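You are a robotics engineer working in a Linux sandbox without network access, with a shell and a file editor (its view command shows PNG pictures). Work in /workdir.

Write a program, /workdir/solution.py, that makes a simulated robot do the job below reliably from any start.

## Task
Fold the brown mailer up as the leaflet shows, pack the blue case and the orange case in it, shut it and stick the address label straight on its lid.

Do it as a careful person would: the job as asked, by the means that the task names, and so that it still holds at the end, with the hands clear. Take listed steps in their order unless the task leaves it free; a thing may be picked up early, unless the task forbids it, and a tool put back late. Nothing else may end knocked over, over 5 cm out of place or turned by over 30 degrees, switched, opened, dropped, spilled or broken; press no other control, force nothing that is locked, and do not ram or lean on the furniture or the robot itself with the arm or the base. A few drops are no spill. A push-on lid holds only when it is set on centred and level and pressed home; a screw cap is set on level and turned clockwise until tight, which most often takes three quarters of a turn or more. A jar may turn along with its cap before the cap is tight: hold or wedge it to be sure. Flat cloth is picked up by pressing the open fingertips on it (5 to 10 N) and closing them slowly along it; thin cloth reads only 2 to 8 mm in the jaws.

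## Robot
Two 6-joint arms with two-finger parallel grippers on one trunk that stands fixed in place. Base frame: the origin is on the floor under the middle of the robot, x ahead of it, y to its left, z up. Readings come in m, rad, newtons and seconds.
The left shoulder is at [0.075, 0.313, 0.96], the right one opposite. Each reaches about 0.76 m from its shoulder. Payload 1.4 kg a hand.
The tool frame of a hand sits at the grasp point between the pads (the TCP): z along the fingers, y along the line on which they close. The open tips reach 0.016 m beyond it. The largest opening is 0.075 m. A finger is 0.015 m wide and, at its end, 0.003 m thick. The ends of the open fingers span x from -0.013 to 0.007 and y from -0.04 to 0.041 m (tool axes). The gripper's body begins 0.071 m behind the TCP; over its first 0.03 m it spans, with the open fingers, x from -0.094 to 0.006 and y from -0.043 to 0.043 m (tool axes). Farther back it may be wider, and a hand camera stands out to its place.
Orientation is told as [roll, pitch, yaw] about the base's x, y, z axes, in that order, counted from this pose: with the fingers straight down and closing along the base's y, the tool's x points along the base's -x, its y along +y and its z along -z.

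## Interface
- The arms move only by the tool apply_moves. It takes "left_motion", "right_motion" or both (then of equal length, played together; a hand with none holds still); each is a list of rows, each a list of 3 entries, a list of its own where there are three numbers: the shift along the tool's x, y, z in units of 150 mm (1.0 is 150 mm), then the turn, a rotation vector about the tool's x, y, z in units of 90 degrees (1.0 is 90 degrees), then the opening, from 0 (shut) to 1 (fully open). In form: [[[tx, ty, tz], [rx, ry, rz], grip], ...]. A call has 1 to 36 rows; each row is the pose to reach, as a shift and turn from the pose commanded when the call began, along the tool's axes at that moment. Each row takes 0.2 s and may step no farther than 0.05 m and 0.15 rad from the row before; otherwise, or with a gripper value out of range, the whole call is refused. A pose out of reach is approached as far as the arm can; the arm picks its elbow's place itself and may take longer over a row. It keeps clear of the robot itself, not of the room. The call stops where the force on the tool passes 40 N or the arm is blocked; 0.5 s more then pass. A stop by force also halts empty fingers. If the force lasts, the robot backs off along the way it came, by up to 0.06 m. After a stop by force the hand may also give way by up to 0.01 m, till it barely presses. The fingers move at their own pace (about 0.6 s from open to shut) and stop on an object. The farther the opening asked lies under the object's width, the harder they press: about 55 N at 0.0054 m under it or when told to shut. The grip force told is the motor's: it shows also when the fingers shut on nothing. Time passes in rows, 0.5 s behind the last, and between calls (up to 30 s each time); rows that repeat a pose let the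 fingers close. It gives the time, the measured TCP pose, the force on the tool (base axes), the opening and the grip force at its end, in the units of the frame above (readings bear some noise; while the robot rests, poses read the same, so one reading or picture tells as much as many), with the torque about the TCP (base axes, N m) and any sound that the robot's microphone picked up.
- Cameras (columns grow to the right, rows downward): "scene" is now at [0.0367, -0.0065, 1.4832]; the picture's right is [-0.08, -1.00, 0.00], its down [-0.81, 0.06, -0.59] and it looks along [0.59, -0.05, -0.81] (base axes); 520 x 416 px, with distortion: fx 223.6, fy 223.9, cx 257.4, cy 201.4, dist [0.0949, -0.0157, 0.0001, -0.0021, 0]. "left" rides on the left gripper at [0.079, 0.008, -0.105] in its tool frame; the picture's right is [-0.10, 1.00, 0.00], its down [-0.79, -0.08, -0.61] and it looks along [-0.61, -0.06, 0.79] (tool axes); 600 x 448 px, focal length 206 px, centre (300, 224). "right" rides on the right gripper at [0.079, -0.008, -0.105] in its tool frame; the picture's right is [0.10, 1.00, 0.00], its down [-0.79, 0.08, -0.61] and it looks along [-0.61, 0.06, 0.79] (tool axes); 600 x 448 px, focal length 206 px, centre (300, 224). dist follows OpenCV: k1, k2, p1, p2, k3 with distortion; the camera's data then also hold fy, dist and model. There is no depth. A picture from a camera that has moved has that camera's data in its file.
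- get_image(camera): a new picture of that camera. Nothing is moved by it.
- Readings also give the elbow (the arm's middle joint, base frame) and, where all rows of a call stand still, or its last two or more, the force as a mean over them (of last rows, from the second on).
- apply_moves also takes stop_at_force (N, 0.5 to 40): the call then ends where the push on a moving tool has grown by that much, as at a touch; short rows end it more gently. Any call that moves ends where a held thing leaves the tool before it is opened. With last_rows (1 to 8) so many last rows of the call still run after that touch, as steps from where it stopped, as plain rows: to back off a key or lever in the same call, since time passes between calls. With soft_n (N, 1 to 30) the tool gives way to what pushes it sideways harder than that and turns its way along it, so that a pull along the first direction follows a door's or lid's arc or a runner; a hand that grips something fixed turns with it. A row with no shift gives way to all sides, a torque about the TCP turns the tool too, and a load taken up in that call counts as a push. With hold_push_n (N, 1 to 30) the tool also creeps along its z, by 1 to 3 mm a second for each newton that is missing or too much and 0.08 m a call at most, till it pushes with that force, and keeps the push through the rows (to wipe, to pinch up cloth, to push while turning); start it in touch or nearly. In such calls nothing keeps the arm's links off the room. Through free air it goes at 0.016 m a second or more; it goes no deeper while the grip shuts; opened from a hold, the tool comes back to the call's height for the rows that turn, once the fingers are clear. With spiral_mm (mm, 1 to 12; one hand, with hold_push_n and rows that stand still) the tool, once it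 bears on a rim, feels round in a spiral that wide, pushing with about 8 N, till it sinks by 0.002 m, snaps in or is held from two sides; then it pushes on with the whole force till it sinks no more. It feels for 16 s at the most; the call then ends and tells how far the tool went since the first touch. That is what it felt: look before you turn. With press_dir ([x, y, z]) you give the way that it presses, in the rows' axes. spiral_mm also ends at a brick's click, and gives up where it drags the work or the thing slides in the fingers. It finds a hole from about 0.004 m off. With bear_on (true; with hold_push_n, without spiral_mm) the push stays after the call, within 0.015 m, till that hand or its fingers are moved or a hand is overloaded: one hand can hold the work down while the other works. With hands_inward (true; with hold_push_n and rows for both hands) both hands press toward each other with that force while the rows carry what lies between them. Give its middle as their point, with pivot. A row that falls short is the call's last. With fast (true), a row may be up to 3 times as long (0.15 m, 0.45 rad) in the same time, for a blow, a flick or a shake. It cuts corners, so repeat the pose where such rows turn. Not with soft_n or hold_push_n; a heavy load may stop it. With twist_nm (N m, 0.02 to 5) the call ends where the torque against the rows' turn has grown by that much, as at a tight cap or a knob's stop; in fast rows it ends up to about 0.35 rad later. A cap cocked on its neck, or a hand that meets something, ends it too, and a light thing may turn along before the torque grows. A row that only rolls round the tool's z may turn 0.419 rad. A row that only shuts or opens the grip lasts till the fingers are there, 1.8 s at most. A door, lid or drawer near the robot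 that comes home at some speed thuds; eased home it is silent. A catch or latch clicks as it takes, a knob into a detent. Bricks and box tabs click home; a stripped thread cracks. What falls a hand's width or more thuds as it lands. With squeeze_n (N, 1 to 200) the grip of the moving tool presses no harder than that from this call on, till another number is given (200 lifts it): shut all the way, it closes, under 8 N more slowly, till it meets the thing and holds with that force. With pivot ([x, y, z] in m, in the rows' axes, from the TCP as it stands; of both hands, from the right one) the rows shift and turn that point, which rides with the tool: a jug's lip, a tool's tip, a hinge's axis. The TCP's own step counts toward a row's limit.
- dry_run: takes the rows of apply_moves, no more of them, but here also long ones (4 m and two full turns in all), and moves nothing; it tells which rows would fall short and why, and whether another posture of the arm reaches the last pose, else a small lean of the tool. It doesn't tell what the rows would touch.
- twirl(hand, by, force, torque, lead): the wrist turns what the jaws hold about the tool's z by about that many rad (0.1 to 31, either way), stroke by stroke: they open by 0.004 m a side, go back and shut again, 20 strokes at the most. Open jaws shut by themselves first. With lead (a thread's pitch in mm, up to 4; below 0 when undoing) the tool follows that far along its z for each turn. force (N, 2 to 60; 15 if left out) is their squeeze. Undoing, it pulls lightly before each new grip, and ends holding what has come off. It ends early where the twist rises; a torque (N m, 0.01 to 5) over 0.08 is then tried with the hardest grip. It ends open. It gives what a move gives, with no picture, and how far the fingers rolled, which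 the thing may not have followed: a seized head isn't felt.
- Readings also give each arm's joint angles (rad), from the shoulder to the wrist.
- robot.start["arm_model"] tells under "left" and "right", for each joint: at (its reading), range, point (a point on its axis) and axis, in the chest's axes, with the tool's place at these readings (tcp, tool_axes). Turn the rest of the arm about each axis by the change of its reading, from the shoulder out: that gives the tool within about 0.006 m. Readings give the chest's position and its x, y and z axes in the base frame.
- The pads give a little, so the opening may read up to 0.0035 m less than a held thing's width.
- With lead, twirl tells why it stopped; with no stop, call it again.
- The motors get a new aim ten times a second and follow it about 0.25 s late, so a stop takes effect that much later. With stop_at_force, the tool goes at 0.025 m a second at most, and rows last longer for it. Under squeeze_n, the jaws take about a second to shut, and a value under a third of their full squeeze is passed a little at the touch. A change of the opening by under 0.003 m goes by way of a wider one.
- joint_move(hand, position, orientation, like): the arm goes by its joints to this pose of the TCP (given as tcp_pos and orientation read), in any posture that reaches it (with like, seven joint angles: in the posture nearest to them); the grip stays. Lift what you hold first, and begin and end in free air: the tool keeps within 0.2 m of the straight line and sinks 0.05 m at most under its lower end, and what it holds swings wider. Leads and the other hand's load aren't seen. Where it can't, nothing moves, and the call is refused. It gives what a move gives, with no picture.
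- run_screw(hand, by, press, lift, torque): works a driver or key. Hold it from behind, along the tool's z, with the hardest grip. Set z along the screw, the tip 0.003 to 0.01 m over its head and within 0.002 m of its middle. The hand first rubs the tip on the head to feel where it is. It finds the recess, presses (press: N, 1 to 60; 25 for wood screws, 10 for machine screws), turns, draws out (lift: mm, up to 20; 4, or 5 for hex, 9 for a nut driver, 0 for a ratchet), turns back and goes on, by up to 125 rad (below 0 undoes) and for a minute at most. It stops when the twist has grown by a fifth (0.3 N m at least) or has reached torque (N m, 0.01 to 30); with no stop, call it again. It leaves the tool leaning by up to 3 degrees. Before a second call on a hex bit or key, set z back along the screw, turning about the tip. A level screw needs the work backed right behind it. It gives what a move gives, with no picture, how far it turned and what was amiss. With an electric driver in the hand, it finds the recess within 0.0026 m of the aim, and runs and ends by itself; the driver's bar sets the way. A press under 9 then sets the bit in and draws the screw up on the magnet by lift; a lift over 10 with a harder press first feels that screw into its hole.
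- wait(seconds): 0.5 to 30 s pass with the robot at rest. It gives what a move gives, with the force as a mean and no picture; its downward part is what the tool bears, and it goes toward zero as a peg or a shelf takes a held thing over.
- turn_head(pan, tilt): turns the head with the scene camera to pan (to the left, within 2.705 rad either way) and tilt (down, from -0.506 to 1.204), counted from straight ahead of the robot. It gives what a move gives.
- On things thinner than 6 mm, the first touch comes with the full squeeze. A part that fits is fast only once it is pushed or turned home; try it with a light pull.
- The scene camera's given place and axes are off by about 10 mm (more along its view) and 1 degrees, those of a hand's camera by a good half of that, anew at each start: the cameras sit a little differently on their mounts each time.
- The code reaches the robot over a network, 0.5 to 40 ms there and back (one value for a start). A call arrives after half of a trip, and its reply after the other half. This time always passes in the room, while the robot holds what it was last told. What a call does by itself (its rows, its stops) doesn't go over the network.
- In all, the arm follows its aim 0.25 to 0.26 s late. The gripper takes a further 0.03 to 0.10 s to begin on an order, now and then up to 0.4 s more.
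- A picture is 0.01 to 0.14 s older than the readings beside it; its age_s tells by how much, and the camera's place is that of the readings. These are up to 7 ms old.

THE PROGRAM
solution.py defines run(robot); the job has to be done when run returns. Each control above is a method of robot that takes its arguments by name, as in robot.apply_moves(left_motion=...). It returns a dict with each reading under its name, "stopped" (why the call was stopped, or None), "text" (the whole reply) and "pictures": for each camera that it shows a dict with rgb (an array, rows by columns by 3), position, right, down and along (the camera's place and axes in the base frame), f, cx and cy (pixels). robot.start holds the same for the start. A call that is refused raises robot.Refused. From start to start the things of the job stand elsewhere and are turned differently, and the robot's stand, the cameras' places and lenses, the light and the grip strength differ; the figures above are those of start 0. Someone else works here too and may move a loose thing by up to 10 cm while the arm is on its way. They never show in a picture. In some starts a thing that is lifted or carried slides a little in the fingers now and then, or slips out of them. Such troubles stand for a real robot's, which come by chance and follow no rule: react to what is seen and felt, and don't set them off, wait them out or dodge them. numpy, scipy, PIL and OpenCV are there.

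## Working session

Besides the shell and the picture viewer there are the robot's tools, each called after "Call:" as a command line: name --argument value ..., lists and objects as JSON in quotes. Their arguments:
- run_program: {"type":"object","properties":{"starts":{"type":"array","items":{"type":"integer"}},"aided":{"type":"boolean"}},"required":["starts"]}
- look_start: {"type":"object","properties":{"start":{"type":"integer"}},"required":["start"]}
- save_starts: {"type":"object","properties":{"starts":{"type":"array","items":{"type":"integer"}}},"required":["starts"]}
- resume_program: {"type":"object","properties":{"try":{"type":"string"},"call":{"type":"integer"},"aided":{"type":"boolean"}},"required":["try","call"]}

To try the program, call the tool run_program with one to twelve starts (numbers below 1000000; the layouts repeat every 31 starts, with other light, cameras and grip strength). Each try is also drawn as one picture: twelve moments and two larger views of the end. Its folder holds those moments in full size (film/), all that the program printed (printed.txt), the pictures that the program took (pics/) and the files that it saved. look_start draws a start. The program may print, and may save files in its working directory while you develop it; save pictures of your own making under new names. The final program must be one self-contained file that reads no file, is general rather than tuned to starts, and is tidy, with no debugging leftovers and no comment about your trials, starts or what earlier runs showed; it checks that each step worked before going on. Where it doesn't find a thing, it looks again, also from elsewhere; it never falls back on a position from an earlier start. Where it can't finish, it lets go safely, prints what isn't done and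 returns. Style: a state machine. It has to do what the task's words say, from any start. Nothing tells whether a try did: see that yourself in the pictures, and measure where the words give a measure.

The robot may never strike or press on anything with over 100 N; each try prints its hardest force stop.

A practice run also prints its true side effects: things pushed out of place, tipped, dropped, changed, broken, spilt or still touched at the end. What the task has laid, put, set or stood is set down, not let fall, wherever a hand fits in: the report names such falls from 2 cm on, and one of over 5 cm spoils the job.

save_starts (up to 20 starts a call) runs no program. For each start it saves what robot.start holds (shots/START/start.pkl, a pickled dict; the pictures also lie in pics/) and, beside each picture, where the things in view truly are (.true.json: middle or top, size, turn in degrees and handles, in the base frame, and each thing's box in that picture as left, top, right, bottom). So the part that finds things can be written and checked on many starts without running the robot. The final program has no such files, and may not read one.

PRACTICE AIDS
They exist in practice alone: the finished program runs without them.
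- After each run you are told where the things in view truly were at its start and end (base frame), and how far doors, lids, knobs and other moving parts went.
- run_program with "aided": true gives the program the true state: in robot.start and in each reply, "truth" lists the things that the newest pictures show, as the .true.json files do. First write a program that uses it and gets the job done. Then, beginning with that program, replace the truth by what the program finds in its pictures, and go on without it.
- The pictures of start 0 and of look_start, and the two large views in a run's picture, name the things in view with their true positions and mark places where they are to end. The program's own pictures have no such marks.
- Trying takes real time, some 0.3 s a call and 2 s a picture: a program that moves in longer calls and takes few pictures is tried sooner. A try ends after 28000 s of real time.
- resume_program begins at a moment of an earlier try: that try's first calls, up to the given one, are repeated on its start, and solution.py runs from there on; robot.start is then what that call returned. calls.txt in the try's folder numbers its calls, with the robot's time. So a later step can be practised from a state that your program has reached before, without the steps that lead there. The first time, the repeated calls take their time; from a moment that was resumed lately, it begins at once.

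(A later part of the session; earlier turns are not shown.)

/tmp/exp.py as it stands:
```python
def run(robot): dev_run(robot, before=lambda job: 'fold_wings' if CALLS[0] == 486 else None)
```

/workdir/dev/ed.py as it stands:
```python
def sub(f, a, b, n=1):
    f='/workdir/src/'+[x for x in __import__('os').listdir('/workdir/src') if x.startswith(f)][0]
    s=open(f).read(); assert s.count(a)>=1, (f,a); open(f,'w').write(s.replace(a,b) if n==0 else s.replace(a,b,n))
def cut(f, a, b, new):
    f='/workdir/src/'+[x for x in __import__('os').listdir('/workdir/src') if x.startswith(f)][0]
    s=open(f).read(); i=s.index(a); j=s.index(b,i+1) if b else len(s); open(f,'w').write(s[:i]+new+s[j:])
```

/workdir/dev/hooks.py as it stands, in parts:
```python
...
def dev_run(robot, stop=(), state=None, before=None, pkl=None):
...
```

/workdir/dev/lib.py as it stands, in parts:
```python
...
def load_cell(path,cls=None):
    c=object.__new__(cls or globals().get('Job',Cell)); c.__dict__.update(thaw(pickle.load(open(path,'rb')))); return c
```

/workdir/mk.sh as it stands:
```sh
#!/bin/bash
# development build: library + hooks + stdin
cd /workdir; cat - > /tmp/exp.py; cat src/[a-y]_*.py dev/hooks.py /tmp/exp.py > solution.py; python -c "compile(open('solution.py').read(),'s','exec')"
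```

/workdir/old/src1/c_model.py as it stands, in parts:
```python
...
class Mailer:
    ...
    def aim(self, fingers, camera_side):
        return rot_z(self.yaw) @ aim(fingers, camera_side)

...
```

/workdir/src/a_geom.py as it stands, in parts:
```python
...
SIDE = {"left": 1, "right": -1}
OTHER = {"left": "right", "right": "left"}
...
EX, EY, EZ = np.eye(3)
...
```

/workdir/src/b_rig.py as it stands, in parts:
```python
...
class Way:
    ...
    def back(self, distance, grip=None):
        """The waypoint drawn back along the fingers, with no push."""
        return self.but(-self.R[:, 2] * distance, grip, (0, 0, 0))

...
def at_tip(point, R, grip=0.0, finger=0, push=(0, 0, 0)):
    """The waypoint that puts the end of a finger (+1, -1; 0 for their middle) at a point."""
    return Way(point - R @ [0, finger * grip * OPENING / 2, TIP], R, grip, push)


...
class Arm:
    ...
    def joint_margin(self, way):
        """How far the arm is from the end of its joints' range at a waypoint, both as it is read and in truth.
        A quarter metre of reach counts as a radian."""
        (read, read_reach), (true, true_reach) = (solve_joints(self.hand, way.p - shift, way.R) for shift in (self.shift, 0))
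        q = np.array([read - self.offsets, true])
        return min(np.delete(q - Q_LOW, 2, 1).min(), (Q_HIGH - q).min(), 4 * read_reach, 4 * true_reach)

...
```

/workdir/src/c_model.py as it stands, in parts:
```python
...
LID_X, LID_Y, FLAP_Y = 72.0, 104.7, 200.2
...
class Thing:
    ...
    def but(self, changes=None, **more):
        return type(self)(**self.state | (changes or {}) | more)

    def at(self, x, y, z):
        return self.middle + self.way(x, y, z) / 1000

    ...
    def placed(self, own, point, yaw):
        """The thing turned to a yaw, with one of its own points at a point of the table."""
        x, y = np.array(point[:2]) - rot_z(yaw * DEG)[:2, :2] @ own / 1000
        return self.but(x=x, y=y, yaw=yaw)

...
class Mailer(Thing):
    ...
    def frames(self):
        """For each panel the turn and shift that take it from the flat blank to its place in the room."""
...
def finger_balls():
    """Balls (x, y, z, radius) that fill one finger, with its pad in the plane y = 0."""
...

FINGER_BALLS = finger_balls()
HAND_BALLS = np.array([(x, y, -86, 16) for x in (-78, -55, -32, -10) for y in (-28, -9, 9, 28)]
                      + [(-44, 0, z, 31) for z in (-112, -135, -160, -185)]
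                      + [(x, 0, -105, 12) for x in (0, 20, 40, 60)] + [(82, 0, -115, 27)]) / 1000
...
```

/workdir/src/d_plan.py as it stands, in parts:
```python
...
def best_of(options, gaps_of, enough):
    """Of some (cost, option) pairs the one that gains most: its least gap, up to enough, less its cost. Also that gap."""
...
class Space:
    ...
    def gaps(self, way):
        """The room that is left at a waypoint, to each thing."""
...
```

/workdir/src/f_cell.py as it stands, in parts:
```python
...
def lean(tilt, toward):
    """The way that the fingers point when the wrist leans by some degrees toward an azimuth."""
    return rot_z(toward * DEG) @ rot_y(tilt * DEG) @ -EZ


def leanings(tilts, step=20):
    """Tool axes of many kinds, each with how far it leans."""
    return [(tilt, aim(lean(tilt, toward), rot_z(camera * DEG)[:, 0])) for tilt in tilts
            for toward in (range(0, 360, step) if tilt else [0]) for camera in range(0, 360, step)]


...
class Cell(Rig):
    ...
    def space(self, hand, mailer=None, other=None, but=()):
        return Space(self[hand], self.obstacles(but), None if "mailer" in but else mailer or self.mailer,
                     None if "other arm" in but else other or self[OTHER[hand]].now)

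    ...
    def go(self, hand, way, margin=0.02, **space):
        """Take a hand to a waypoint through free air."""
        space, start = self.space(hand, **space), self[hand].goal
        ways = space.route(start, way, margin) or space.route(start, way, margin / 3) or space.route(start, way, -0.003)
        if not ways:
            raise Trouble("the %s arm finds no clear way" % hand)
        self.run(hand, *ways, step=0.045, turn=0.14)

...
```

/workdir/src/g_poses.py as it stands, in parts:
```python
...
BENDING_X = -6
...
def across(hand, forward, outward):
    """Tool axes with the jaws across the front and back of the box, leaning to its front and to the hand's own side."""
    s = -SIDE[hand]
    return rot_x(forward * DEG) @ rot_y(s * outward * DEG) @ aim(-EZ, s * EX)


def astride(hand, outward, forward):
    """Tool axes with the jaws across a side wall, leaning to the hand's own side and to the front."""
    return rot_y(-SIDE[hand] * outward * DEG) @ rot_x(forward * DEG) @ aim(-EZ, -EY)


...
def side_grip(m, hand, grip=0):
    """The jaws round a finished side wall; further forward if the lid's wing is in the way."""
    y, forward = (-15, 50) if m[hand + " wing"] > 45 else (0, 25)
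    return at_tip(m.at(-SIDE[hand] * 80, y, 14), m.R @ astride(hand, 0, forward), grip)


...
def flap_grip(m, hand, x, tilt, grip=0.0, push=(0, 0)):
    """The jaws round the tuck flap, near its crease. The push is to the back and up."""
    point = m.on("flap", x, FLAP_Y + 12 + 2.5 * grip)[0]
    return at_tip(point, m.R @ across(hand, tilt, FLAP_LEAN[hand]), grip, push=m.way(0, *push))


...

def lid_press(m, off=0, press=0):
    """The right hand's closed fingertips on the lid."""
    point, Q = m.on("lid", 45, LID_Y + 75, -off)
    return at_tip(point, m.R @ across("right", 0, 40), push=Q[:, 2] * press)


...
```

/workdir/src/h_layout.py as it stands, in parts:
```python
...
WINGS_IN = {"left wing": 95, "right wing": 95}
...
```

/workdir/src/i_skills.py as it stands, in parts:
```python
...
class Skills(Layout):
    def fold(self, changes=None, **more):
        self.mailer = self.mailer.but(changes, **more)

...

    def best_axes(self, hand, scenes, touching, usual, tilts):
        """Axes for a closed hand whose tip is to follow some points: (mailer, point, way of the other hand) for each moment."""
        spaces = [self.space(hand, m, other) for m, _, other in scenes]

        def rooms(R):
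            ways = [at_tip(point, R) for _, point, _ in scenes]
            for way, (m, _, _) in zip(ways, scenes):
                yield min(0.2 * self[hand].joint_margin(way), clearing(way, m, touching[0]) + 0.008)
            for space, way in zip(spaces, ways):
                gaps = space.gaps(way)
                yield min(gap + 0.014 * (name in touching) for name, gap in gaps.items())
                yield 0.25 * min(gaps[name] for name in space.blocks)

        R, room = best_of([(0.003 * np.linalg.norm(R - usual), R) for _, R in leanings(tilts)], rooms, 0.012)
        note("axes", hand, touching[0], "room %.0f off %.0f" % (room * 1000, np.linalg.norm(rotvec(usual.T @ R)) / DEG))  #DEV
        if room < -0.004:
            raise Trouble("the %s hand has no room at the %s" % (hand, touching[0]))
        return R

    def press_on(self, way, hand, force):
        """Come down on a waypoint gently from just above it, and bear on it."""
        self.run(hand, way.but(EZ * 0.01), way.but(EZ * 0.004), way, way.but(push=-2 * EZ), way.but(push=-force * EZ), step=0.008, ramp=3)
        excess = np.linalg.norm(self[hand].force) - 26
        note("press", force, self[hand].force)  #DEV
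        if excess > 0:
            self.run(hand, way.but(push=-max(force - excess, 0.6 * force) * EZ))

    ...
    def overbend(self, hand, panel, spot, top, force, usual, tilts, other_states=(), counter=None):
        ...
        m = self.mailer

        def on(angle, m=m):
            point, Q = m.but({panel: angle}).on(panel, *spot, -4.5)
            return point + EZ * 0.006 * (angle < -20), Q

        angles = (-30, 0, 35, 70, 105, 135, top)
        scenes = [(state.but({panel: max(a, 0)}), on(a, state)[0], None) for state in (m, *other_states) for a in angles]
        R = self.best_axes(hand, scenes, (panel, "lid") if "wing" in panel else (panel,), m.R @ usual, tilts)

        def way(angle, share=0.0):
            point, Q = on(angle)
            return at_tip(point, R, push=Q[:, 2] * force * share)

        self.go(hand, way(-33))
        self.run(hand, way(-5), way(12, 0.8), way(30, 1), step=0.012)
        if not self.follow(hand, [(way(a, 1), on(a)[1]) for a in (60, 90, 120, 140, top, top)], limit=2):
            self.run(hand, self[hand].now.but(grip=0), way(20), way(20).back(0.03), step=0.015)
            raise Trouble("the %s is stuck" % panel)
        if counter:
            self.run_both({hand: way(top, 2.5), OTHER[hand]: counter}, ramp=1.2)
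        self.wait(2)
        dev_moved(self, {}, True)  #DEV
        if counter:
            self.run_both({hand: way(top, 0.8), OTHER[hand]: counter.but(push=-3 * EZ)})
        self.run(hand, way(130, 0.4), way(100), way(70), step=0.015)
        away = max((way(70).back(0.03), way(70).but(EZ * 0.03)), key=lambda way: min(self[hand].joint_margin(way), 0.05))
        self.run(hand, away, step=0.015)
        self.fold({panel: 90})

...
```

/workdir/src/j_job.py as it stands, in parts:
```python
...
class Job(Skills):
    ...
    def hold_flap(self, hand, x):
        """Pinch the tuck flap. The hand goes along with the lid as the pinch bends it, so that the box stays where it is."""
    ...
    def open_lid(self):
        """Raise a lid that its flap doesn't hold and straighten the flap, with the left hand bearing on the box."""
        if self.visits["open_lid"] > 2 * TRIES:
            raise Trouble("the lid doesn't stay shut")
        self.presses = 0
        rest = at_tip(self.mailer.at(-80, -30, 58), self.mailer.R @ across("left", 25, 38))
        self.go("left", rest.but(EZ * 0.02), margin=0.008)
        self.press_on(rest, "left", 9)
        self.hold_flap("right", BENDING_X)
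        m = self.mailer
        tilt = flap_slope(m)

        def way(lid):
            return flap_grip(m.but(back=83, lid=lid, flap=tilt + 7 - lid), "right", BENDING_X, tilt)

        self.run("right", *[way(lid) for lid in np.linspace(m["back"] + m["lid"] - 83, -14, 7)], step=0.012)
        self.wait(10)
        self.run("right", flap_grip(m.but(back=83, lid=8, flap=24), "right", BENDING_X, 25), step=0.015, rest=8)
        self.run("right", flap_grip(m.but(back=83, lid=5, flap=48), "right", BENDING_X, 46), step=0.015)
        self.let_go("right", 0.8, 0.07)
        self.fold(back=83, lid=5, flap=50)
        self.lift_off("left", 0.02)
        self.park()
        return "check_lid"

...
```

```bash
cd /workdir && cut -c1-170 runs/121_start59/log.txt | sed 's/front 8. lbe.*cpu/ cpu/' | head -70
```

```text
 888 resumed /workdir/runs/119_start59/at_bend_flap.pkl
 888 STATE fold_wings #486 at <x 498 y 11 yaw -72 plate 0 front 82 z 0 roll 0 pitch 0 back 87 lid 3 flap 6> lt 79 lw 98 cpu 2
 888   fit n406/0.86 m -6 -3 -0 0d back 88() lid 3() flap 1() lw 85(98) rw 101()
 888   fit n405/0.86 m -6 -3 -0 -0d back 89() lid 2() flap -0() lw 85(98) rw 101()
 894   .go r(67 30 207) lag(1 2 2) g60.3 back 88 flap 5 front 81 rbe 89 rfe 90 ri 100 ro 90 rt 80 rw 100 | m -6 -3 -0 -0d
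 894   fit n381/0.84 m -6 -3 -0 0d back 89(88) lid 2(1) flap -3(5)
 895   .hold_flap r(25 45 166) lag(0 -0 -0) g60.3  | m -6 -3 -0 0d
 896   .shut r(26 34 165) lag(1 3 3) g18.9 lid 8 | m -6 -3 -0 0d
 897   .shut r(25 33 165) lag(-0 1 2) g2.3 flap 13 | m -6 -3 1 0d
 898   .hold_flap r(25 32 163) lag(-0 0 1) g2.3  | m -6 -3 -0 0d
 898   fit n371/0.87 m -6 -3 -0 0d back 89(88) lid 9(10) flap 10(12)
 898 axes left left wing room 8 off 30
 904   .go l(-95 63 119) lag(1 -1 -2) g0.0 lbe 89 lfe 90 li 100 lo 90 | m -6 -3 -0 0d
 905   .overbend l(-99 20 107) lag(4 -11 -3) g0.0  | m -6 -3 -0 0d
 906   .follow l(-88 10 108) lag(5 -8 -0) g0.0  | m -6 -3 -0 0d
 907   .follow l(-76 7 107) lag(2 -3 1) g0.0  | m -6 -3 -0 0d
 908   .follow l(-59 12 109) lag(2 0 2) g0.0 lw 116 | m -6 -3 -0 0d
 909   .follow l(-52 15 106) lag(-0 -2 -1) g0.0 lw 130 | m -6 -3 -0 0d
 910   .follow l(-43 27 107) lag(-2 -8 -4) g0.0 lw 146 | m -2 2 -0 -1d
 910   .follow l(-41 30 106) lag(-1 -5 -4) g0.0 lid 11 | m -0 3 1 -2d
 912   .overbend l(-42 35 106) lag(-2 -0 -4) g0.0 r(30 31 161) lag(5 0 -1) g2.2 flap 9 | m -1 5 1 -3d
 914   .overbend  | m -1 5 -0 -3d
 916   .overbend l(-42 33 107) lag(-1 -2 -4) g0.0 r(31 36 164) lag(6 5 1) g2.2  | m -1 6 -0 -3d
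 917   .overbend l(-89 13 108) lag(-0 -1 1) g0.0 lw 98 | m -1 6 -0 -2d
 918   .overbend l(-113 15 120) lag(1 -2 -2) g0.0  | m -1 6 -0 -2d
 923   .ease r(29 35 165) lag(4 4 3) g2.1  | m -2 5 1 -1d
 925   .let_go r(28 35 167) lag(3 4 5) g60.3 flap 5 lid 1 | m -2 5 -0 0d
 926   .let_go r(73 16 209) lag(-1 2 -1) g60.3  | m -2 5 -0 -1d
 930   fit n398/0.85 m -6 -3 -0 -0d back 88(89) lid 4(1) flap 6(5) lw 86(98) rw 101(100)
 930   fit n402/0.85 m -6 -3 -0 -0d back 89(89) lid 3(1) flap 2(5) lw 86(98) rw 102(100)
 935   fit n364/0.83 m -6 -3 -0 -0d back 89(89) lid 3(1) flap 0(5)
 936   .hold_flap r(25 41 162) lag(0 -2 -3) g60.0  | m -6 -3 -0 -0d
 938   .shut r(24 35 165) lag(-1 3 3) g25.6 lid 5 | m -6 -3 -0 -0d
 939   .shut r(24 33 165) lag(-1 1 3) g2.1 flap 13 lid 8 | m -6 -2 -0 1d
 940   .hold_flap r(24 32 163) lag(-1 0 1) g2.1  | m -6 -2 -0 1d
 940   fit n362/0.88 m -6 -3 -0 1d back 90(89) lid 9(8) flap 9(13)
 940 axes left left wing room 8 off 30
 946   .overbend l(-99 18 108) lag(4 -13 -2) g0.0  | m -6 -3 -0 1d
 947   .follow l(-88 7 107) lag(5 -10 -1) g0.0  | m -6 -3 -0 1d
 948   .follow l(-77 8 107) lag(1 -1 1) g0.0  | m -6 -3 -0 1d
 949   .follow l(-62 12 108) lag(-1 1 1) g0.0 lw 113 | m -6 -3 -0 1d
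 950   .follow l(-53 15 104) lag(-1 -1 -3) g0.0 lw 130 | m -6 -3 -0 1d
 951   .follow l(-44 27 105) lag(-4 -7 -6) g0.0 lw 146 | m -3 1 -0 -1d
 952   .follow l(-41 30 105) lag(-1 -3 -6) g0.0 lid 11 | m -1 5 1 -1d
 953   .overbend l(-42 34 104) lag(-2 -0 -6) g0.0 r(30 29 161) lag(4 -2 -2) g2.3 flap 8 | m -1 7 1 -2d
 956   .overbend  | m -1 7 1 -2d
 957   .overbend l(-42 32 105) lag(-1 -2 -5) g0.0 r(30 34 163) lag(5 3 0) g2.3  | m -1 7 1 -2d
 959   .overbend l(-88 11 107) lag(0 -2 0) g0.0 lw 98 | m -1 7 -0 -2d
 960   .overbend l(-113 17 122) lag(1 -0 0) g0.0  | m -1 8 -0 -2d
 964   .go l(-453 -76 245) lag(0 -1 1) g75.1 back 90 | m -1 8 -0 -1d
 965   .ease r(28 34 165) lag(3 3 2) g2.2  | m -2 6 1 -0d
 966   .let_go r(28 33 166) lag(3 2 4) g60.4 flap 5 lid 1 | m -2 6 -0 -0d
 967   .let_go r(75 12 211) lag(1 -2 1) g60.4  | m -2 6 -0 -0d
 971   fit n401/0.85 m -6 -4 -0 1d back 89(90) lid 5(1) flap 4(5) lw 86(98) rw 102(100)
 971 STATE fetch_box #541 at <x 518 y 9 yaw -74 plate 0 front 82 z 0 roll 0 pitch 0 back 89 lid 5 flap 4> back 90 flap 5 front 81 lbe 89 lfe 90 li 100 lo 90 lt 79 lw 98 r
 976   fit n212/0.89 m -7 -3 -0 -0d back 88(90) lid 5(1) flap 2(5)
 978   .take_side l(-80 -21 13) lag(0 -6 -1) g34.0  | m -1 20 -0 -12d
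 979   .shut l(-79 -21 13) lag(1 -6 -1) g0.0  | m -1 20 -0 -12d
 979 TROUBLE Trouble("the left hand didn't get hold of the side wall") [('fetch_box', 2526), ('take_side', 1730)] back 90 flap 5 front 82 lbe 89 lfe 90 li 100 lo 90 lt 79
 979 STATE review_box #545 at <x 518 y 8 yaw -73 plate 0 front 82 z 0 roll 0 pitch 0 back 88 lid 5 flap 2> back 90 flap 5 front 82 lbe 89 lfe 90 li 100 lo 90 lt 79 lw 98 
 981   .withdraw l(-80 -70 53) lag(-1 -4 1) g0.0  | m -1 20 -0 -12d
 985   fit n399/0.82 m -6 -6 -0 0d back 87(90) lid 5(1) flap 8(5)
 985 STATE fetch_box #548 at <x 543 y 10 yaw -85 plate 0 front 82 z 0 roll 0 pitch 0 back 87 lid 5 flap 8> back 90 flap 5 front 82 lbe 89 lfe 90 li 100 lo 90 lt 79 lw 98 
 990   fit n255/0.88 m -7 -5 -0 -1d back 86(90) lid 5(1) flap 9(5)
 992   .take_side l(-80 -20 13) lag(0 -5 -1) g33.6  | m 1 20 -0 -13d
 993   .shut l(-78 -19 13) lag(2 -4 -1) g0.1  | m 1 20 -0 -14d
 993 TROUBLE Trouble("the left hand didn't get hold of the side wall") [('fetch_box', 2526), ('take_side', 1730)] back 90 flap 5 front 82 lbe 89 lfe 89 li 100 lo 90 lt 79
 993 STATE review_box #552 at <x 543 y 9 yaw -84 plate 0 front 82 z 0 roll 0 pitch 0 back 86 lid 5 flap 9> back 90 flap 5 front 82 lbe 89 lfe 89 li 100 lo 90 lt 79 lw 98 
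 995   .withdraw l(-77 -66 52) lag(1 -2 -0) g0.1  | m 1 20 -0 -14d
 999   fit n454/0.88 m -6 -6 -0 -1d back 86(90) lid 5(0) flap 11(5)
```

```bash
cd /workdir && sed -n 1,36p src/c_model.py; sed -n 1,75p src/d_plan.py; cat > dev/t12.py <<'E'
exec(open('/workdir/dev/lib.py').read())
for s in (35,39,41,44,46,48,50,51,54,58,59,60):
  for hand,st in (('right','fold_wings'),('left','bend_flap')):
    c=load_cell('/workdir/runs/119_start%d/at_%s.pkl'%(s,st)); m=c.mailer.but(back=85,lid=10,flap=15)
    if hand=='left':
        m0=load_cell('/workdir/runs/119_start%d/at_fold_wings.pkl'%s).mailer; m=m0.placed((0,-9),m0.middle,m0['yaw']).but({'right wing':95},back=85,lid=10,flap=15)
    sg=-SIDE[hand]; panel=hand+' wing'; other=flap_grip(m,OTHER[hand],-25*sg,20)
    on=lambda a: (m.but({panel:a}).on(panel,sg*(LID_X+32),160,-4.5)[0]+EZ*0.006*(a<-20))
    scenes=[(m.but({panel:max(a,0)}),on(a),other) for a in (-30,0,35,70,105,135,178)]
    R=c.best_axes(hand,scenes,(panel,'lid'),m.R@aim(lean(60,90-100*sg),-sg*EX),(30,45,60,75))
    g=c.space(hand,scenes[-1][0],other).gaps(at_tip(on(178),R))
    print(s,hand,'back',(-R[:,2]@m.R*100).round(),'cam',(R[:,0]@m.R*100).round(),'lid %.0f wing %.0f'%(g['lid']*1000,g[panel]*1000))
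E
python dev/t12.py | paste - - | cut -c1-170
```

```text
# ---------------------------------------------------------------- shapes of the mailer and the arms

CARD = 0.003
FLOOR_X, FLOOR_Y, EAR_X, WALL = 83.3, 49.4, 80.0, 55.2
LID_X, LID_Y, FLAP_Y = 72.0, 104.7, 200.2


def both_ways(half):
    return half + [(-x, y) for x, y in half[::-1] if x]


def panel_table():
    """Each panel: its parent, a point and the axis of its crease, and its outline in the flat blank (mm)."""
    panels = {
        "floor": (None, (0, FLOOR_Y), -EX, both_ways([(FLOOR_X, -FLOOR_Y), (FLOOR_X, FLOOR_Y)])),
        "front": ("floor", (0, -FLOOR_Y), -EX, both_ways([(0, -93.5), (8, -97), (12, -104), (80, -104), (80, -FLOOR_Y)])),
        "back": ("floor", (0, FLOOR_Y), EX, both_ways([(80, FLOOR_Y), (80, LID_Y)])),
        "lid": ("back", (0, LID_Y), EX, both_ways([(LID_X, LID_Y), (LID_X, FLAP_Y)])),
        "flap": ("lid", (0, FLAP_Y), EX, both_ways([(67.3, FLAP_Y), (67.3, 225), (64.5, 237), (57, 245), (45, 248)]))}
    ear = [(80, 52.7), (120, 52.7), (124.3, 57), (124.3, 87), (100, 101), (80, 102.5)]
    at_sides = {
        "front ear": ("front", EAR_X, [(x, -y) for x, y in ear[::-1]]),
        "back ear": ("back", EAR_X, ear),
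        "outer": ("floor", FLOOR_X, [(FLOOR_X, -51.2), (138.5, -51.2), (138.5, 51.2), (FLOOR_X, 51.2)]),
        "top": ("outer", 138.5, [(138.5, -47), (145, -47), (145, 47), (138.5, 47)]),
        "inner": ("top", 145, [(145, -46.7), (198.3, -44), (198.3, -9), (201, -9), (201, 9), (198.3, 9), (198.3, 44), (145, 46.7)]),
        "wing": ("lid", LID_X, [(72, 107), (80, 108), (90, 113.5), (105, 128.5), (117, 147), (117, 176.5), (72, 193)])}
    for hand in HANDS:
        s = -SIDE[hand]
        for name, (parent, crease, outline) in at_sides.items():
            parent = parent if parent in panels else hand + " " + parent
            panels[hand + " " + name] = (parent, (s * crease, 0), -s * EY, [(s * x, y) for x, y in outline[::s]])
    return {name: (parent, np.array([*point, 500 * CARD]) / 1000, axis, np.array([[x, y, 500 * CARD] for x, y in outline]) / 1000)
            for name, (parent, point, axis, outline) in panels.items()}


# ---------------------------------------------------------------- finding a way through the room

PARK = {h: Way([0.3, 0.42 * SIDE[h], 1.0], DOWN, 1.0) for h in HANDS}
TRUNK_X, TRUNK_Z = 0.18, 0.888
LOAD_RADIUS = 0.01


def best_of(options, gaps_of, enough):
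    """Of some (cost, option) pairs the one that gains most: its least gap, up to enough, less its cost. Also that gap."""
    best, gain, room = None, -np.inf, -np.inf
    for cost, option in sorted(options, key=lambda pair: pair[0]):
        if enough - cost <= gain:
            break
        least = enough
        for gap in gaps_of(option):
            least = min(least, gap)
            if least - cost <= gain:
                break
        else:
            best, gain, room = option, least - cost, least
    return best, room


class Space:
    """What one arm has to keep clear of."""

    def __init__(self, arm, blocks, mailer=None, other=None):
        self.arm, self.hand, self.blocks = arm, arm.hand, dict(blocks)
        self.frames = mailer.frames if mailer else {}
        self.other = arm_balls(OTHER[arm.hand], other) if other else None

    def gaps(self, way):
        """The room that is left at a waypoint, to each thing."""
        balls = arm_balls(self.hand, way)
        if self.arm.holds and self.arm.load is not None:
            balls = np.vstack([balls, np.c_[self.arm.load @ way.R.T + way.p, np.full(len(self.arm.load), LOAD_RADIUS)]])
        points, radius = balls[:, :3], balls[:, 3]
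        gaps = {"joints": 0.4 * self.arm.joint_margin(way), "table": (points[:, 2] - radius).min() - TABLE,
                "trunk": (np.maximum(points[:, 0] - TRUNK_X, points[:, 2] - TRUNK_Z) - radius).min(),
                "shoulder": np.hypot(*(balls[CAMERA_BALL, :2] - shoulder(self.hand)[:2])) - 0.1}
        for name, block in self.blocks.items():
            gaps[name] = (block.distance(points) - radius).min()
        for name, (R, t) in self.frames.items():
            own = (points - t) @ R
            height = abs(own[:, 2] - CARD / 2)
            near = height - radius < 0.04
            if near.any():
                aside = np.maximum(polygon_distance(own[near], PANELS[name][3]), 0)
                gaps[name] = (np.hypot(aside, height[near]) - radius[near]).min() - CARD / 2
        if self.other is not None:
            gaps["other arm"] = gap_between(balls, self.other) - 0.01
        return gaps

    def gap(self, way, but=()):
        return min(gap for name, gap in self.gaps(way).items() if name not in but)

    def rooms(self, way):
        """The least gap to anything, and the least one to what stands about on the table."""
        gaps = self.gaps(way)
        return np.array([min(gaps.values()), min((gaps[name] for name in self.blocks), default=1.0)])

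    def line(self, a, b):
        """Waypoints from one pose to another: straight for the tool when they are close, else for the joints."""
        qa, qb = joints_for(self.hand, a.p, a.R), joints_for(self.hand, b.p, b.R)
        n = int(max(np.linalg.norm(b.p - a.p) / 0.025, abs(qb - qa).max() / 0.09)) + 1
        steps = np.linspace(0, 1, n + 1)[1:]
        if abs(qb - qa).max() < 0.9 and np.allclose(a.R, b.R):
            return [a.toward(b, t) for t in steps]
        return [Way(*chain(self.hand, qa + (qb - qa) * t)[:2], a.grip + (b.grip - a.grip) * t) for t in steps]

    def route(self, start, goal, margin=0.02):
        """A short clear chain of lines between two poses: by way of poses above and behind them, else of random ones."""
        if self.arm.joint_margin(goal) < -0.02:
   0 axes right right wing room 9 off 35	35 right back [ 78. -38.  50.] cam [-61. -66.  44.] lid -5 wing -5
   0 axes left left wing room 8 off 15	35 left back [-84. -21.  50.] cam [ 53. -47.  70.] lid -6 wing -6
   0 axes right right wing room 11 off 18	39 right back [ 86. -12.  50.] cam [-50.   7.  87.] lid -3 wing -3
   0 axes left left wing room 9 off 16	39 left back [-85. -18.  50.] cam [ 52. -49.  70.] lid -5 wing -5
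   0 axes right right wing room 3 off 31	41 right back [ 53. -46.  71.] cam [-85. -28.  46.] lid 1 wing 1
   0 axes left left wing room 9 off 14	41 left back [-82. -28.  50.] cam [ 57. -43.  70.] lid -5 wing -5
   0 axes right right wing room 10 off 15	44 right back [ 81. -32.  50.] cam [-59. -40.  70.] lid -4 wing -4
   0 axes left left wing room 7 off 24	44 left back [-87.   2.  50.] cam [ 39. -60.  70.] lid -7 wing -7
   0 axes right right wing room 8 off 50	46 right back [ 81. -30.  50.] cam [-47. -85.  24.] lid -6 wing -6
   0 axes left left wing room 10 off 14	46 left back [-82. -29.  50.] cam [ 58. -42.  70.] lid -4 wing -4
   0 axes right right wing room 10 off 15	48 right back [ 81. -32.  50.] cam [-59. -40.  70.] lid -4 wing -4
   0 axes left left wing room 9 off 14	48 left back [-82. -28.  50.] cam [ 57. -43.  70.] lid -5 wing -5
   0 axes right right wing room 10 off 15	50 right back [ 81. -31.  50.] cam [-59. -41.  70.] lid -4 wing -4
   0 axes left left wing room 6 off 14	50 left back [-82. -28.  50.] cam [ 58. -42.  70.] lid -5 wing -5
   0 axes right right wing room 8 off 50	51 right back [ 81. -30.  50.] cam [-47. -85.  24.] lid -6 wing -6
   0 axes left left wing room 10 off 14	51 left back [-82. -29.  50.] cam [ 58. -42.  70.] lid -4 wing -4
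   0 axes right right wing room 8 off 15	54 right back [ 81. -31.  50.] cam [-59. -40.  70.] lid -4 wing -4
   0 axes left left wing room 9 off 14	54 left back [-82. -28.  50.] cam [ 57. -43.  70.] lid -5 wing -5
   0 axes right right wing room 8 off 60	58 right back [ 80. -33.  50.] cam [-42. -90.   8.] lid -6 wing -6
   0 axes left left wing room 9 off 14	58 left back [-83. -26.  50.] cam [ 56. -44.  70.] lid -5 wing -5
   0 axes right right wing room 6 off 29	59 right back [ 59. -39.  71.] cam [-80. -38.  46.] lid -3 wing -3
   0 axes left left wing room 9 off 35	59 left back [-78. -38.  50.] cam [ 61. -66.  44.] lid -4 wing -5
   0 axes right right wing room 8 off 60	60 right back [ 80. -33.  50.] cam [-42. -91.   8.] lid -6 wing -6
   0 axes left left wing room 9 off 14	60 left back [-82. -27.  50.] cam [ 57. -44.  70.] lid -5 wing -5
```

```bash
cd /workdir && python - <<'E'
exec(open('/workdir/dev/ed.py').read())
sub('i','''    def best_axes(self, hand, scenes, touching, usual, tilts):
        """Axes for a closed hand whose tip is to follow some points: (mailer, point, way of the other hand) for each moment."""
''','''    def best_axes(self, hand, scenes, touching, usual, tilts, keep_off=np.zeros(3)):
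        """Axes for a closed hand whose tip is to follow some points: (mailer, point, way of the other hand) for each moment.
        keep_off is the normal of a face that neither edge of the fingers should lean into."""
''')
sub('i','''        R, room = best_of([(0.003 * np.linalg.norm(R - usual), R) for _, R in leanings(tilts)], rooms, 0.012)
''','''        def cost(R):
            return 0.003 * np.linalg.norm(R - usual) + 0.025 * max(0, *(FINGER_EDGES @ R.T @ -keep_off))

        R, room = best_of([(cost(R), R) for _, R in leanings(tilts)], rooms, 0.012)
''')
sub('c','FINGER_BALLS = finger_balls()\n','FINGER_BALLS = finger_balls()\nFINGER_EDGES = np.array([[0, 0, -1], [-0.64, 0, -0.77]])  # the ways that they run from the tip\n')
sub('i','''        R = self.best_axes(hand, scenes, (panel, "lid") if "wing" in panel else (panel,), m.R @ usual, tilts)
''','''        if counter:
            R = self.best_axes(hand, scenes, (panel, "lid"), m.R @ usual, tilts, m.frames["lid"][0][:, 2])
        else:
            R = self.best_axes(hand, scenes, (panel,), m.R @ usual, tilts)
''')
E
cat > dev/t12.py <<'E'
exec(open('/workdir/dev/lib.py').read())
for s in (35,39,41,44,46,48,50,51,54,58,59,60):
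  for hand,d in (('right',12),('left',3)):
    c=load_cell('/workdir/runs/119_start%d/at_fold_wings.pkl'%s); m0=c.mailer; m=m0.placed((0,d),m0.middle,m0['yaw']).but({'right wing':95*(hand=='left')},back=85,lid=10,flap=15)
    sg=-SIDE[hand]; panel=hand+' wing'; other=flap_grip(m,OTHER[hand],-25*sg,20)
    on=lambda a: (m.but({panel:a}).on(panel,sg*(LID_X+32),160,-4.5)[0]+EZ*0.006*(a<-20))
    scenes=[(m.but({panel:max(a,0)}),on(a),other) for a in (-30,0,35,70,105,135,178)]
    n=m.frames['lid'][0][:,2]
    R=c.best_axes(hand,scenes,(panel,'lid'),m.R@aim(lean(60,90-100*sg),-sg*EX),(30,45,60,75),n)
    print(s,'back',(-R[:,2]@m.R*100).round(),'cam',(R[:,0]@m.R*100).round(),(FINGER_EDGES@R.T@-n*100).round(),'jm %.2f'%min(c[hand].joint_margin(at_tip(p,R)) for _,p,_ in scenes))
E
python dev/t12.py | paste - - | cut -c1-170
```

```text
   0 axes right right wing room 5 off 20	35 back [ 63. -31.  71.] cam [-77. -13.  63.] [-25. -14.] jm 0.19
   0 axes left left wing room 8 off 15	35 back [-84. -21.  50.] cam [ 53. -47.  70.] [-16.  14.] jm 0.21
   0 axes right right wing room 11 off 18	39 back [ 86. -12.  50.] cam [-50.   7.  87.] [ -8. -15.] jm 0.12
   0 axes left left wing room 6 off 28	39 back [-60. -37.  71.] cam [ 79. -41.  46.] [-31.  -1.] jm 0.09
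   0 axes right right wing room 5 off 15	41 back [ 81. -31.  50.] cam [-59. -40.  70.] [-27.   1.] jm 0.22
   0 axes left left wing room 9 off 14	41 back [-82. -28.  50.] cam [ 57. -43.  70.] [-24.   5.] jm 0.17
   0 axes right right wing room 10 off 15	44 back [ 81. -32.  50.] cam [-59. -40.  70.] [-27.   1.] jm 0.18
   0 axes left left wing room 5 off 14	44 back [-82. -28.  50.] cam [ 57. -43.  70.] [-23.   6.] jm 0.26
   0 axes right right wing room 6 off 15	46 back [ 81. -30.  50.] cam [-58. -41.  70.] [-26.   2.] jm 0.27
   0 axes left left wing room 10 off 14	46 back [-82. -29.  50.] cam [ 58. -42.  70.] [-24.   4.] jm 0.18
   0 axes right right wing room 10 off 15	48 back [ 81. -32.  50.] cam [-59. -40.  70.] [-27.   1.] jm 0.28
   0 axes left left wing room 9 off 14	48 back [-82. -28.  50.] cam [ 57. -43.  70.] [-23.   6.] jm 0.13
   0 axes right right wing room 10 off 15	50 back [ 81. -31.  50.] cam [-59. -41.  70.] [-26.   2.] jm 0.27
   0 axes left left wing room 6 off 14	50 back [-82. -28.  50.] cam [ 58. -42.  70.] [-24.   5.] jm 0.19
   0 axes right right wing room 9 off 146	51 back [ 81. -30.  50.] cam [ 54.  71. -44.] [-26. -63.] jm 0.28
   0 axes left left wing room 10 off 14	51 back [-82. -29.  50.] cam [ 58. -42.  70.] [-24.   4.] jm 0.19
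   0 axes right right wing room 10 off 15	54 back [ 81. -31.  50.] cam [-59. -40.  70.] [-27.   1.] jm 0.26
   0 axes left left wing room 9 off 14	54 back [-82. -28.  50.] cam [ 57. -43.  70.] [-24.   5.] jm 0.18
   0 axes right right wing room 3 off 18	58 back [ 65. -27.  71.] cam [-76. -18.  63.] [-21.  -8.] jm 0.21
   0 axes left left wing room 9 off 14	58 back [-83. -26.  50.] cam [ 56. -44.  70.] [-21.   8.] jm 0.21
   0 axes right right wing room 6 off 29	59 back [ 59. -39.  71.] cam [-80. -38.  46.] [-33.  -3.] jm 0.21
   0 axes left left wing room 10 off 106	59 back [-96. -11.  26.] cam [-10.  99.   4.] [ -8. -70.] jm 0.12
   0 axes right right wing room 3 off 18	60 back [ 66. -27.  71.] cam [-75. -19.  63.] [-20.  -7.] jm 0.25
   0 axes left left wing room 9 off 14	60 back [-82. -27.  50.] cam [ 57. -44.  70.] [-22.   7.] jm 0.16
```

```bash
cd /workdir && python - <<'E'
exec(open('/workdir/dev/ed.py').read())
sub('i','''tilts, keep_off=np.zeros(3)):''','''tilts, face=np.zeros(3)):''')
sub('i','''        keep_off is the normal of a face that neither edge of the fingers should lean into."""''','''        face is the normal of a plane along which the slanting edge of the fingers should run."""''')
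sub('i','''        def cost(R):
            return 0.003 * np.linalg.norm(R - usual) + 0.025 * max(0, *(FINGER_EDGES @ R.T @ -keep_off))

        R, room = best_of([(cost(R), R) for _, R in leanings(tilts)], rooms, 0.012)
''','''        options = [(0.003 * np.linalg.norm(R - usual) + 0.025 * abs(face @ R @ FINGER_SLANT - 0.05), R) for _, R in leanings(tilts)]
        R, room = best_of(options, rooms, 0.012)
''')
sub('c','FINGER_EDGES = np.array([[0, 0, -1], [-0.64, 0, -0.77]])  # the ways that they run from the tip\n','FINGER_SLANT = np.array([-0.64, 0, -0.77])  # the way that a finger\'s slanting edge runs from its tip\n')
E
sed -i 's/(FINGER_EDGES@R.T@-n\*100).round()/round(FINGER_SLANT@R.T@-n*100)/' dev/t12.py; python dev/t12.py | paste - - | cut -c1-170
```

```text
   0 axes right right wing room 5 off 20	35 back [ 63. -31.  71.] cam [-77. -13.  63.] -14 jm 0.19
   0 axes left left wing room 8 off 18	35 back [-86.   9.  50.] cam [50. -5. 87.] 9 jm 0.14
   0 axes right right wing room 11 off 18	39 back [ 86. -12.  50.] cam [-50.   7.  87.] -15 jm 0.12
   0 axes left left wing room 9 off 19	39 back [-86.  12.  50.] cam [50. -7. 87.] 12 jm 0.05
   0 axes right right wing room 5 off 15	41 back [ 81. -31.  50.] cam [-59. -40.  70.] 1 jm 0.22
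   0 axes left left wing room 9 off 14	41 back [-82. -28.  50.] cam [ 57. -43.  70.] 5 jm 0.17
   0 axes right right wing room 10 off 15	44 back [ 81. -32.  50.] cam [-59. -40.  70.] 1 jm 0.18
   0 axes left left wing room 5 off 17	44 back [-87.   2.  50.] cam [50. -1. 87.] 1 jm 0.21
   0 axes right right wing room 6 off 15	46 back [ 81. -30.  50.] cam [-58. -41.  70.] 2 jm 0.27
   0 axes left left wing room 10 off 14	46 back [-82. -29.  50.] cam [ 58. -42.  70.] 4 jm 0.18
   0 axes right right wing room 10 off 15	48 back [ 81. -32.  50.] cam [-59. -40.  70.] 1 jm 0.28
   0 axes left left wing room 9 off 14	48 back [-82. -28.  50.] cam [ 57. -43.  70.] 6 jm 0.13
   0 axes right right wing room 10 off 15	50 back [ 81. -31.  50.] cam [-59. -41.  70.] 2 jm 0.27
   0 axes left left wing room 5 off 17	50 back [-87.   1.  50.] cam [50. -1. 87.] 0 jm 0.10
   0 axes right right wing room 2 off 17	51 back [ 66. -25.  71.] cam [-75. -21.  63.] -4 jm 0.22
   0 axes left left wing room 10 off 14	51 back [-82. -29.  50.] cam [ 58. -42.  70.] 4 jm 0.19
   0 axes right right wing room 10 off 15	54 back [ 81. -31.  50.] cam [-59. -40.  70.] 1 jm 0.26
   0 axes left left wing room 9 off 14	54 back [-82. -28.  50.] cam [ 57. -43.  70.] 5 jm 0.18
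   0 axes right right wing room 3 off 18	58 back [ 65. -27.  71.] cam [-76. -18.  63.] -8 jm 0.21
   0 axes left left wing room 9 off 14	58 back [-83. -26.  50.] cam [ 56. -44.  70.] 8 jm 0.21
   0 axes right right wing room 6 off 29	59 back [ 59. -39.  71.] cam [-80. -38.  46.] -3 jm 0.21
   0 axes left left wing room 9 off 35	59 back [-78. -38.  50.] cam [ 61. -66.  44.] 13 jm 0.09
   0 axes right right wing room 3 off 18	60 back [ 66. -27.  71.] cam [-75. -19.  63.] -7 jm 0.25
   0 axes left left wing room 9 off 14	60 back [-82. -27.  50.] cam [ 57. -44.  70.] 7 jm 0.16
```

```bash
cd /workdir && python - <<'E'
exec(open('/workdir/dev/ed.py').read())
sub('i','''tilts, face=np.zeros(3)):''','''tilts, drawback=lambda R: 0):''')
sub('i','''for each moment.
        face is the normal of a plane along which the slanting edge of the fingers should run."""''','''for each moment."""''')
sub('i','''        options = [(0.003 * np.linalg.norm(R - usual) + 0.025 * abs(face @ R @ FINGER_SLANT - 0.05), R) for _, R in leanings(tilts)]
        R, room = best_of(options, rooms, 0.012)
''','''        R, room = best_of([(0.003 * np.linalg.norm(R - usual) + drawback(R), R) for _, R in leanings(tilts)], rooms, 0.012)
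''')
sub('c','FINGER_SLANT = np.array([-0.64, 0, -0.77])  # the way that a finger\'s slanting edge runs from its tip\n','FINGER_EDGES = np.array([[0, 0, -1], [-0.64, 0, -0.77]])  # the ways that they run from the tip\n')
sub('i','''        if counter:
            R = self.best_axes(hand, scenes, (panel, "lid"), m.R @ usual, tilts, m.frames["lid"][0][:, 2])
''','''
        def fouling(R):
            """How ill the fingers' edges lie for pressing a wing flat: they must not come to bear on the lid."""
            straight, slanting = FINGER_EDGES @ R.T @ m.frames["lid"][0][:, 2]
            return 0.025 * (max(0, 0.1 - straight) + abs(slanting - 0.05))

        if "wing" in panel:
            R = self.best_axes(hand, scenes, (panel, "lid"), m.R @ usual, tilts, fouling)
''')
sub('g','''    y, forward = (-15, 50) if m[hand + " wing"] > 45 else (0, 25)
    return at_tip(m.at(-SIDE[hand] * 80, y, 14), m.R @ astride(hand, 0, forward), grip)''','''    y, z, forward = (-10, 38, 50) if m[hand + " wing"] > 45 else (0, 14, 25)
    return at_tip(m.at(-SIDE[hand] * 80, y, z), m.R @ astride(hand, 0, forward), grip)''')
sub('g','further forward if the lid','higher and more from the front if the lid')
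E
python - <<'E'
s=open('/workdir/dev/t12.py').read()
s=s.replace("(30,45,60,75),n)","(30,45,60,75),lambda R:0.025*(max(0,0.1-(FINGER_EDGES@R.T@n)[0])+abs((FINGER_EDGES@R.T@n)[1]-0.05)))").replace("round(FINGER_SLANT@R.T@-n*100)","(FINGER_EDGES@R.T@-n*100).round()")
s+='''
c=load_cell('/workdir/runs/119_start59/at_bend_flap.pkl'); m=c.mailer.but(WINGS_IN)
for g in (0.45,0.12):
  for b in (0,0.02,0.04): print({k:round(v*1000) for k,v in c.space('left',m).gaps(side_grip(m,'left',g).back(b)).items() if v<0.012}); print()
'''
open('/workdir/dev/t12.py','w').write(s)
E
python dev/t12.py | paste - - | cut -c1-200
```

```text
   0 axes right right wing room 5 off 20	35 back [ 63. -31.  71.] cam [-77. -13.  63.] [-25. -14.] jm 0.19
   0 axes left left wing room 6 off 29	35 back [-59. -39.  71.] cam [ 80. -38.  46.] [-33.  -4.] jm 0.16
   0 axes right right wing room 11 off 18	39 back [ 86. -12.  50.] cam [-50.   7.  87.] [ -8. -15.] jm 0.12
   0 axes left left wing room 6 off 28	39 back [-60. -37.  71.] cam [ 79. -41.  46.] [-31.  -1.] jm 0.09
   0 axes right right wing room 5 off 15	41 back [ 81. -31.  50.] cam [-59. -40.  70.] [-27.   1.] jm 0.22
   0 axes left left wing room 9 off 14	41 back [-82. -28.  50.] cam [ 57. -43.  70.] [-24.   5.] jm 0.17
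   0 axes right right wing room 10 off 15	44 back [ 81. -32.  50.] cam [-59. -40.  70.] [-27.   1.] jm 0.18
   0 axes left left wing room 5 off 14	44 back [-82. -28.  50.] cam [ 57. -43.  70.] [-23.   6.] jm 0.26
   0 axes right right wing room 6 off 15	46 back [ 81. -30.  50.] cam [-58. -41.  70.] [-26.   2.] jm 0.27
   0 axes left left wing room 10 off 14	46 back [-82. -29.  50.] cam [ 58. -42.  70.] [-24.   4.] jm 0.18
   0 axes right right wing room 10 off 15	48 back [ 81. -32.  50.] cam [-59. -40.  70.] [-27.   1.] jm 0.28
   0 axes left left wing room 9 off 14	48 back [-82. -28.  50.] cam [ 57. -43.  70.] [-23.   6.] jm 0.13
   0 axes right right wing room 10 off 15	50 back [ 81. -31.  50.] cam [-59. -41.  70.] [-26.   2.] jm 0.27
   0 axes left left wing room 6 off 14	50 back [-82. -28.  50.] cam [ 58. -42.  70.] [-24.   5.] jm 0.19
   0 axes right right wing room 2 off 17	51 back [ 66. -25.  71.] cam [-75. -21.  63.] [-19.  -4.] jm 0.22
   0 axes left left wing room 10 off 14	51 back [-82. -29.  50.] cam [ 58. -42.  70.] [-24.   4.] jm 0.19
   0 axes right right wing room 10 off 15	54 back [ 81. -31.  50.] cam [-59. -40.  70.] [-27.   1.] jm 0.26
   0 axes left left wing room 9 off 14	54 back [-82. -28.  50.] cam [ 57. -43.  70.] [-24.   5.] jm 0.18
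   0 axes right right wing room 3 off 18	58 back [ 65. -27.  71.] cam [-76. -18.  63.] [-21.  -8.] jm 0.21
   0 axes left left wing room 9 off 14	58 back [-83. -26.  50.] cam [ 56. -44.  70.] [-21.   8.] jm 0.21
   0 axes right right wing room 6 off 29	59 back [ 59. -39.  71.] cam [-80. -38.  46.] [-33.  -3.] jm 0.21
   0 axes left left wing room 9 off 35	59 back [-78. -38.  50.] cam [ 61. -66.  44.] [-34.  13.] jm 0.09
   0 axes right right wing room 3 off 18	60 back [ 66. -27.  71.] cam [-75. -19.  63.] [-20.  -7.] jm 0.25
   0 axes left left wing room 9 off 14	60 back [-82. -27.  50.] cam [ 57. -44.  70.] [-22.   7.] jm 0.16
{'front': 9}	
{'front': 10}	
{'front': 9}	
{'front': 9, 'left front ear': 2, 'left outer': 0, 'left top': 0, 'left inner': 0}	
{'front': 10, 'left front ear': 2, 'left outer': 0, 'left top': 0, 'left inner': 0}	
{'front': 9, 'left front ear': 6, 'left outer': 2, 'left top': 2, 'left inner': 2}	
```

```bash
cd /workdir && python - <<'E'
exec(open('/workdir/dev/ed.py').read())
sub('g','''def lid_press(m, off=0, press=0):''','''def flap_touch(m, lid, off=0, press=0):
    """The right hand's closed fingertips on the tucked flap, where the notch of the front wall bares it."""
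    point, Q = m.but(back=88, lid=lid, flap=92).on("flap", 0, FLAP_Y + 8, -off)
    return at_tip(point, m.R @ across("right", 60, 40), push=Q[:, 2] * press)


def lid_press(m, off=0, press=0):''')
sub('j','''        self.press_on(rest, "left", 9)
        self.hold_flap("right", BENDING_X)
''','''        self.press_on(rest, "left", 9)
        m, lid = self.mailer, self.mailer["back"] + self.mailer["lid"] - 88
        if lid > 62:
            self.go("right", flap_touch(m, lid, off=30))
            self.run("right", flap_touch(m, lid, off=8), flap_touch(m, lid, press=2), step=0.006, rest=1)
            self.run("right", *[flap_touch(m, angle, press=2) for angle in np.linspace(lid, 38, 7)], step=0.006, rest=3)
            self.run("right", flap_touch(m, 38, off=30), step=0.012)
            self.fold(back=84, lid=50, flap=70)
        self.hold_flap("right", BENDING_X)
''')
E
./mk.sh <<'E'
def run(robot): dev_run(robot, state='check_lid', stop=['take_label'], before=lambda job: setattr(job, 'presses', 2))
E
```

```text
(no output)
```

Call:
resume_program --try "119_start58" --call 441 --aided true

```text
start 58: the program ran to its end; ended at 1011 s after 79 calls; force stops 0; side effects: none; picture: runs/122_start58/film.png
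truly, at the start (base frame, m): brown mailer middle [0.511, 0.059, 0.741], turned 54.0 degrees; blue case middle [0.613, 0.385, 0.748], turned -84.0 degrees; brown mailer inside top [0.508, 0.061, 0.743], turned 54.0 degrees; orange case middle [0.416, 0.34, 0.748], turned -35.0 degrees; address label middle [0.546, -0.186, 0.815], turned -93.0 degrees; brown mailer tuck flap middle [0.329, 0.189, 0.741], turned to -0.0 degrees (shut 90.0, open 0.0); brown mailer left inner wall middle [0.411, -0.081, 0.741], turned to -0.0 degrees (shut 90.0, open 0.0); brown mailer lid middle [0.387, 0.148, 0.741], turned to -0.0 degrees (shut 90.0, open 0.0); brown mailer left wall top middle [0.428, -0.057, 0.741], turned to -0.0 degrees (shut 90.0, open 0.0); brown mailer left back ear middle [0.391, 0.02, 0.741], turned to 0.0 degrees (shut 90.0, open 0.0); brown mailer right lid wing middle [0.441, 0.222, 0.741], turned to 0.0 degrees (shut 90.0, open 0.0); brown mailer left outer wall middle [0.446, -0.032, 0.741], turned to -0.0 degrees (shut 90.0, open 0.0); brown mailer left lid wing middle [0.333, 0.073, 0.741], turned to 0.0 degrees (shut 90.0, open 0.0); brown mailer back wall middle [0.448, 0.104, 0.741], turned to -0.0 degrees (shut 90.0, open 0.0); brown mailer left front ear middle [0.513, -0.068, 0.741], turned to -0.0 degrees (shut 90.0, open 0.0); brown mailer right back ear middle [0.509, 0.185, 0.741], turned to 0.0 degrees (shut 90.0, open 0.0)
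truly, at the end (base frame, m): address label middle [0.546, -0.186, 0.815], turned -93.0 degrees; yellow lead middle [0.363, 0.612, 0.743]; green lead middle [0.447, 0.612, 0.743]; green knurled adaptor middle [0.51, -0.575, 0.767], turned -90.0 degrees; brown mailer left wall top middle [0.468, 0.155, 0.797], turned to 81.3 degrees (shut 90.0, open 0.0); brown mailer left front ear middle [0.437, 0.146, 0.77], turned to 89.8 degrees (shut 90.0, open 0.0); brown mailer left outer wall middle [0.467, 0.158, 0.769], turned to 89.5 degrees (shut 90.0, open 0.0); brown mailer left inner wall middle [0.469, 0.151, 0.771], turned to 97.9 degrees (shut 90.0, open 0.0); brown mailer left lid wing middle [0.47, 0.144, 0.778], turned to 97.6 degrees (shut 90.0, open 0.0); yellow plug middle [0.34, 0.738, 0.747], turned 5.0 degrees; yellow plug middle [0.386, 0.738, 0.747], turned 1.0 degrees; green plug middle [0.424, 0.738, 0.747], turned 177.0 degrees; brown mailer lid middle [0.49, 0.078, 0.798], turned to 86.7 degrees (shut 90.0, open 0.0); brown mailer tuck flap middle [0.444, 0.065, 0.776], turned to 91.3 degrees (shut 90.0, open 0.0); yellow knurled adaptor middle [0.63, -0.575, 0.767], turned -90.0 degrees; fittings board middle [0.6, -0.605, 0.748], turned -90.0 degrees
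truly, parts that move: brown mailer tuck flap turns from 90 (shut) to 0 (open) degrees: -0 at the start, -0 to 94.1 on the way, 91.3 at the end; brown mailer left inner wall turns from 90 (shut) to 0 (open) degrees: -0 at the start, -0 to 97.9 on the way, 97.9 at the end; brown mailer lid turns from 90 (shut) to 0 (open) degrees: -0 at the start, -0 to 91.4 on the way, 86.7 at the end; brown mailer left wall top turns from 90 (shut) to 0 (open) degrees: -0 at the start, -0 to 82.3 on the way, 81.3 at the end; brown mailer left back ear turns from 90 (shut) to 0 (open) degrees: 0 at the start, 0 to 0 on the way, 0 at the end; brown mailer right lid wing turns from 90 (shut) to 0 (open) degrees: 0 at the start, 0 to 91.8 on the way, 91.7 at the end; brown mailer left outer wall turns from 90 (shut) to 0 (open) degrees: -0 at the start, -0 to 89.9 on the way, 89.5 at the end; brown mailer left lid wing turns from 90 (shut) to 0 (open) degrees: 0 at the start, 0 to 97.7 on the way, 97.6 at the end
```

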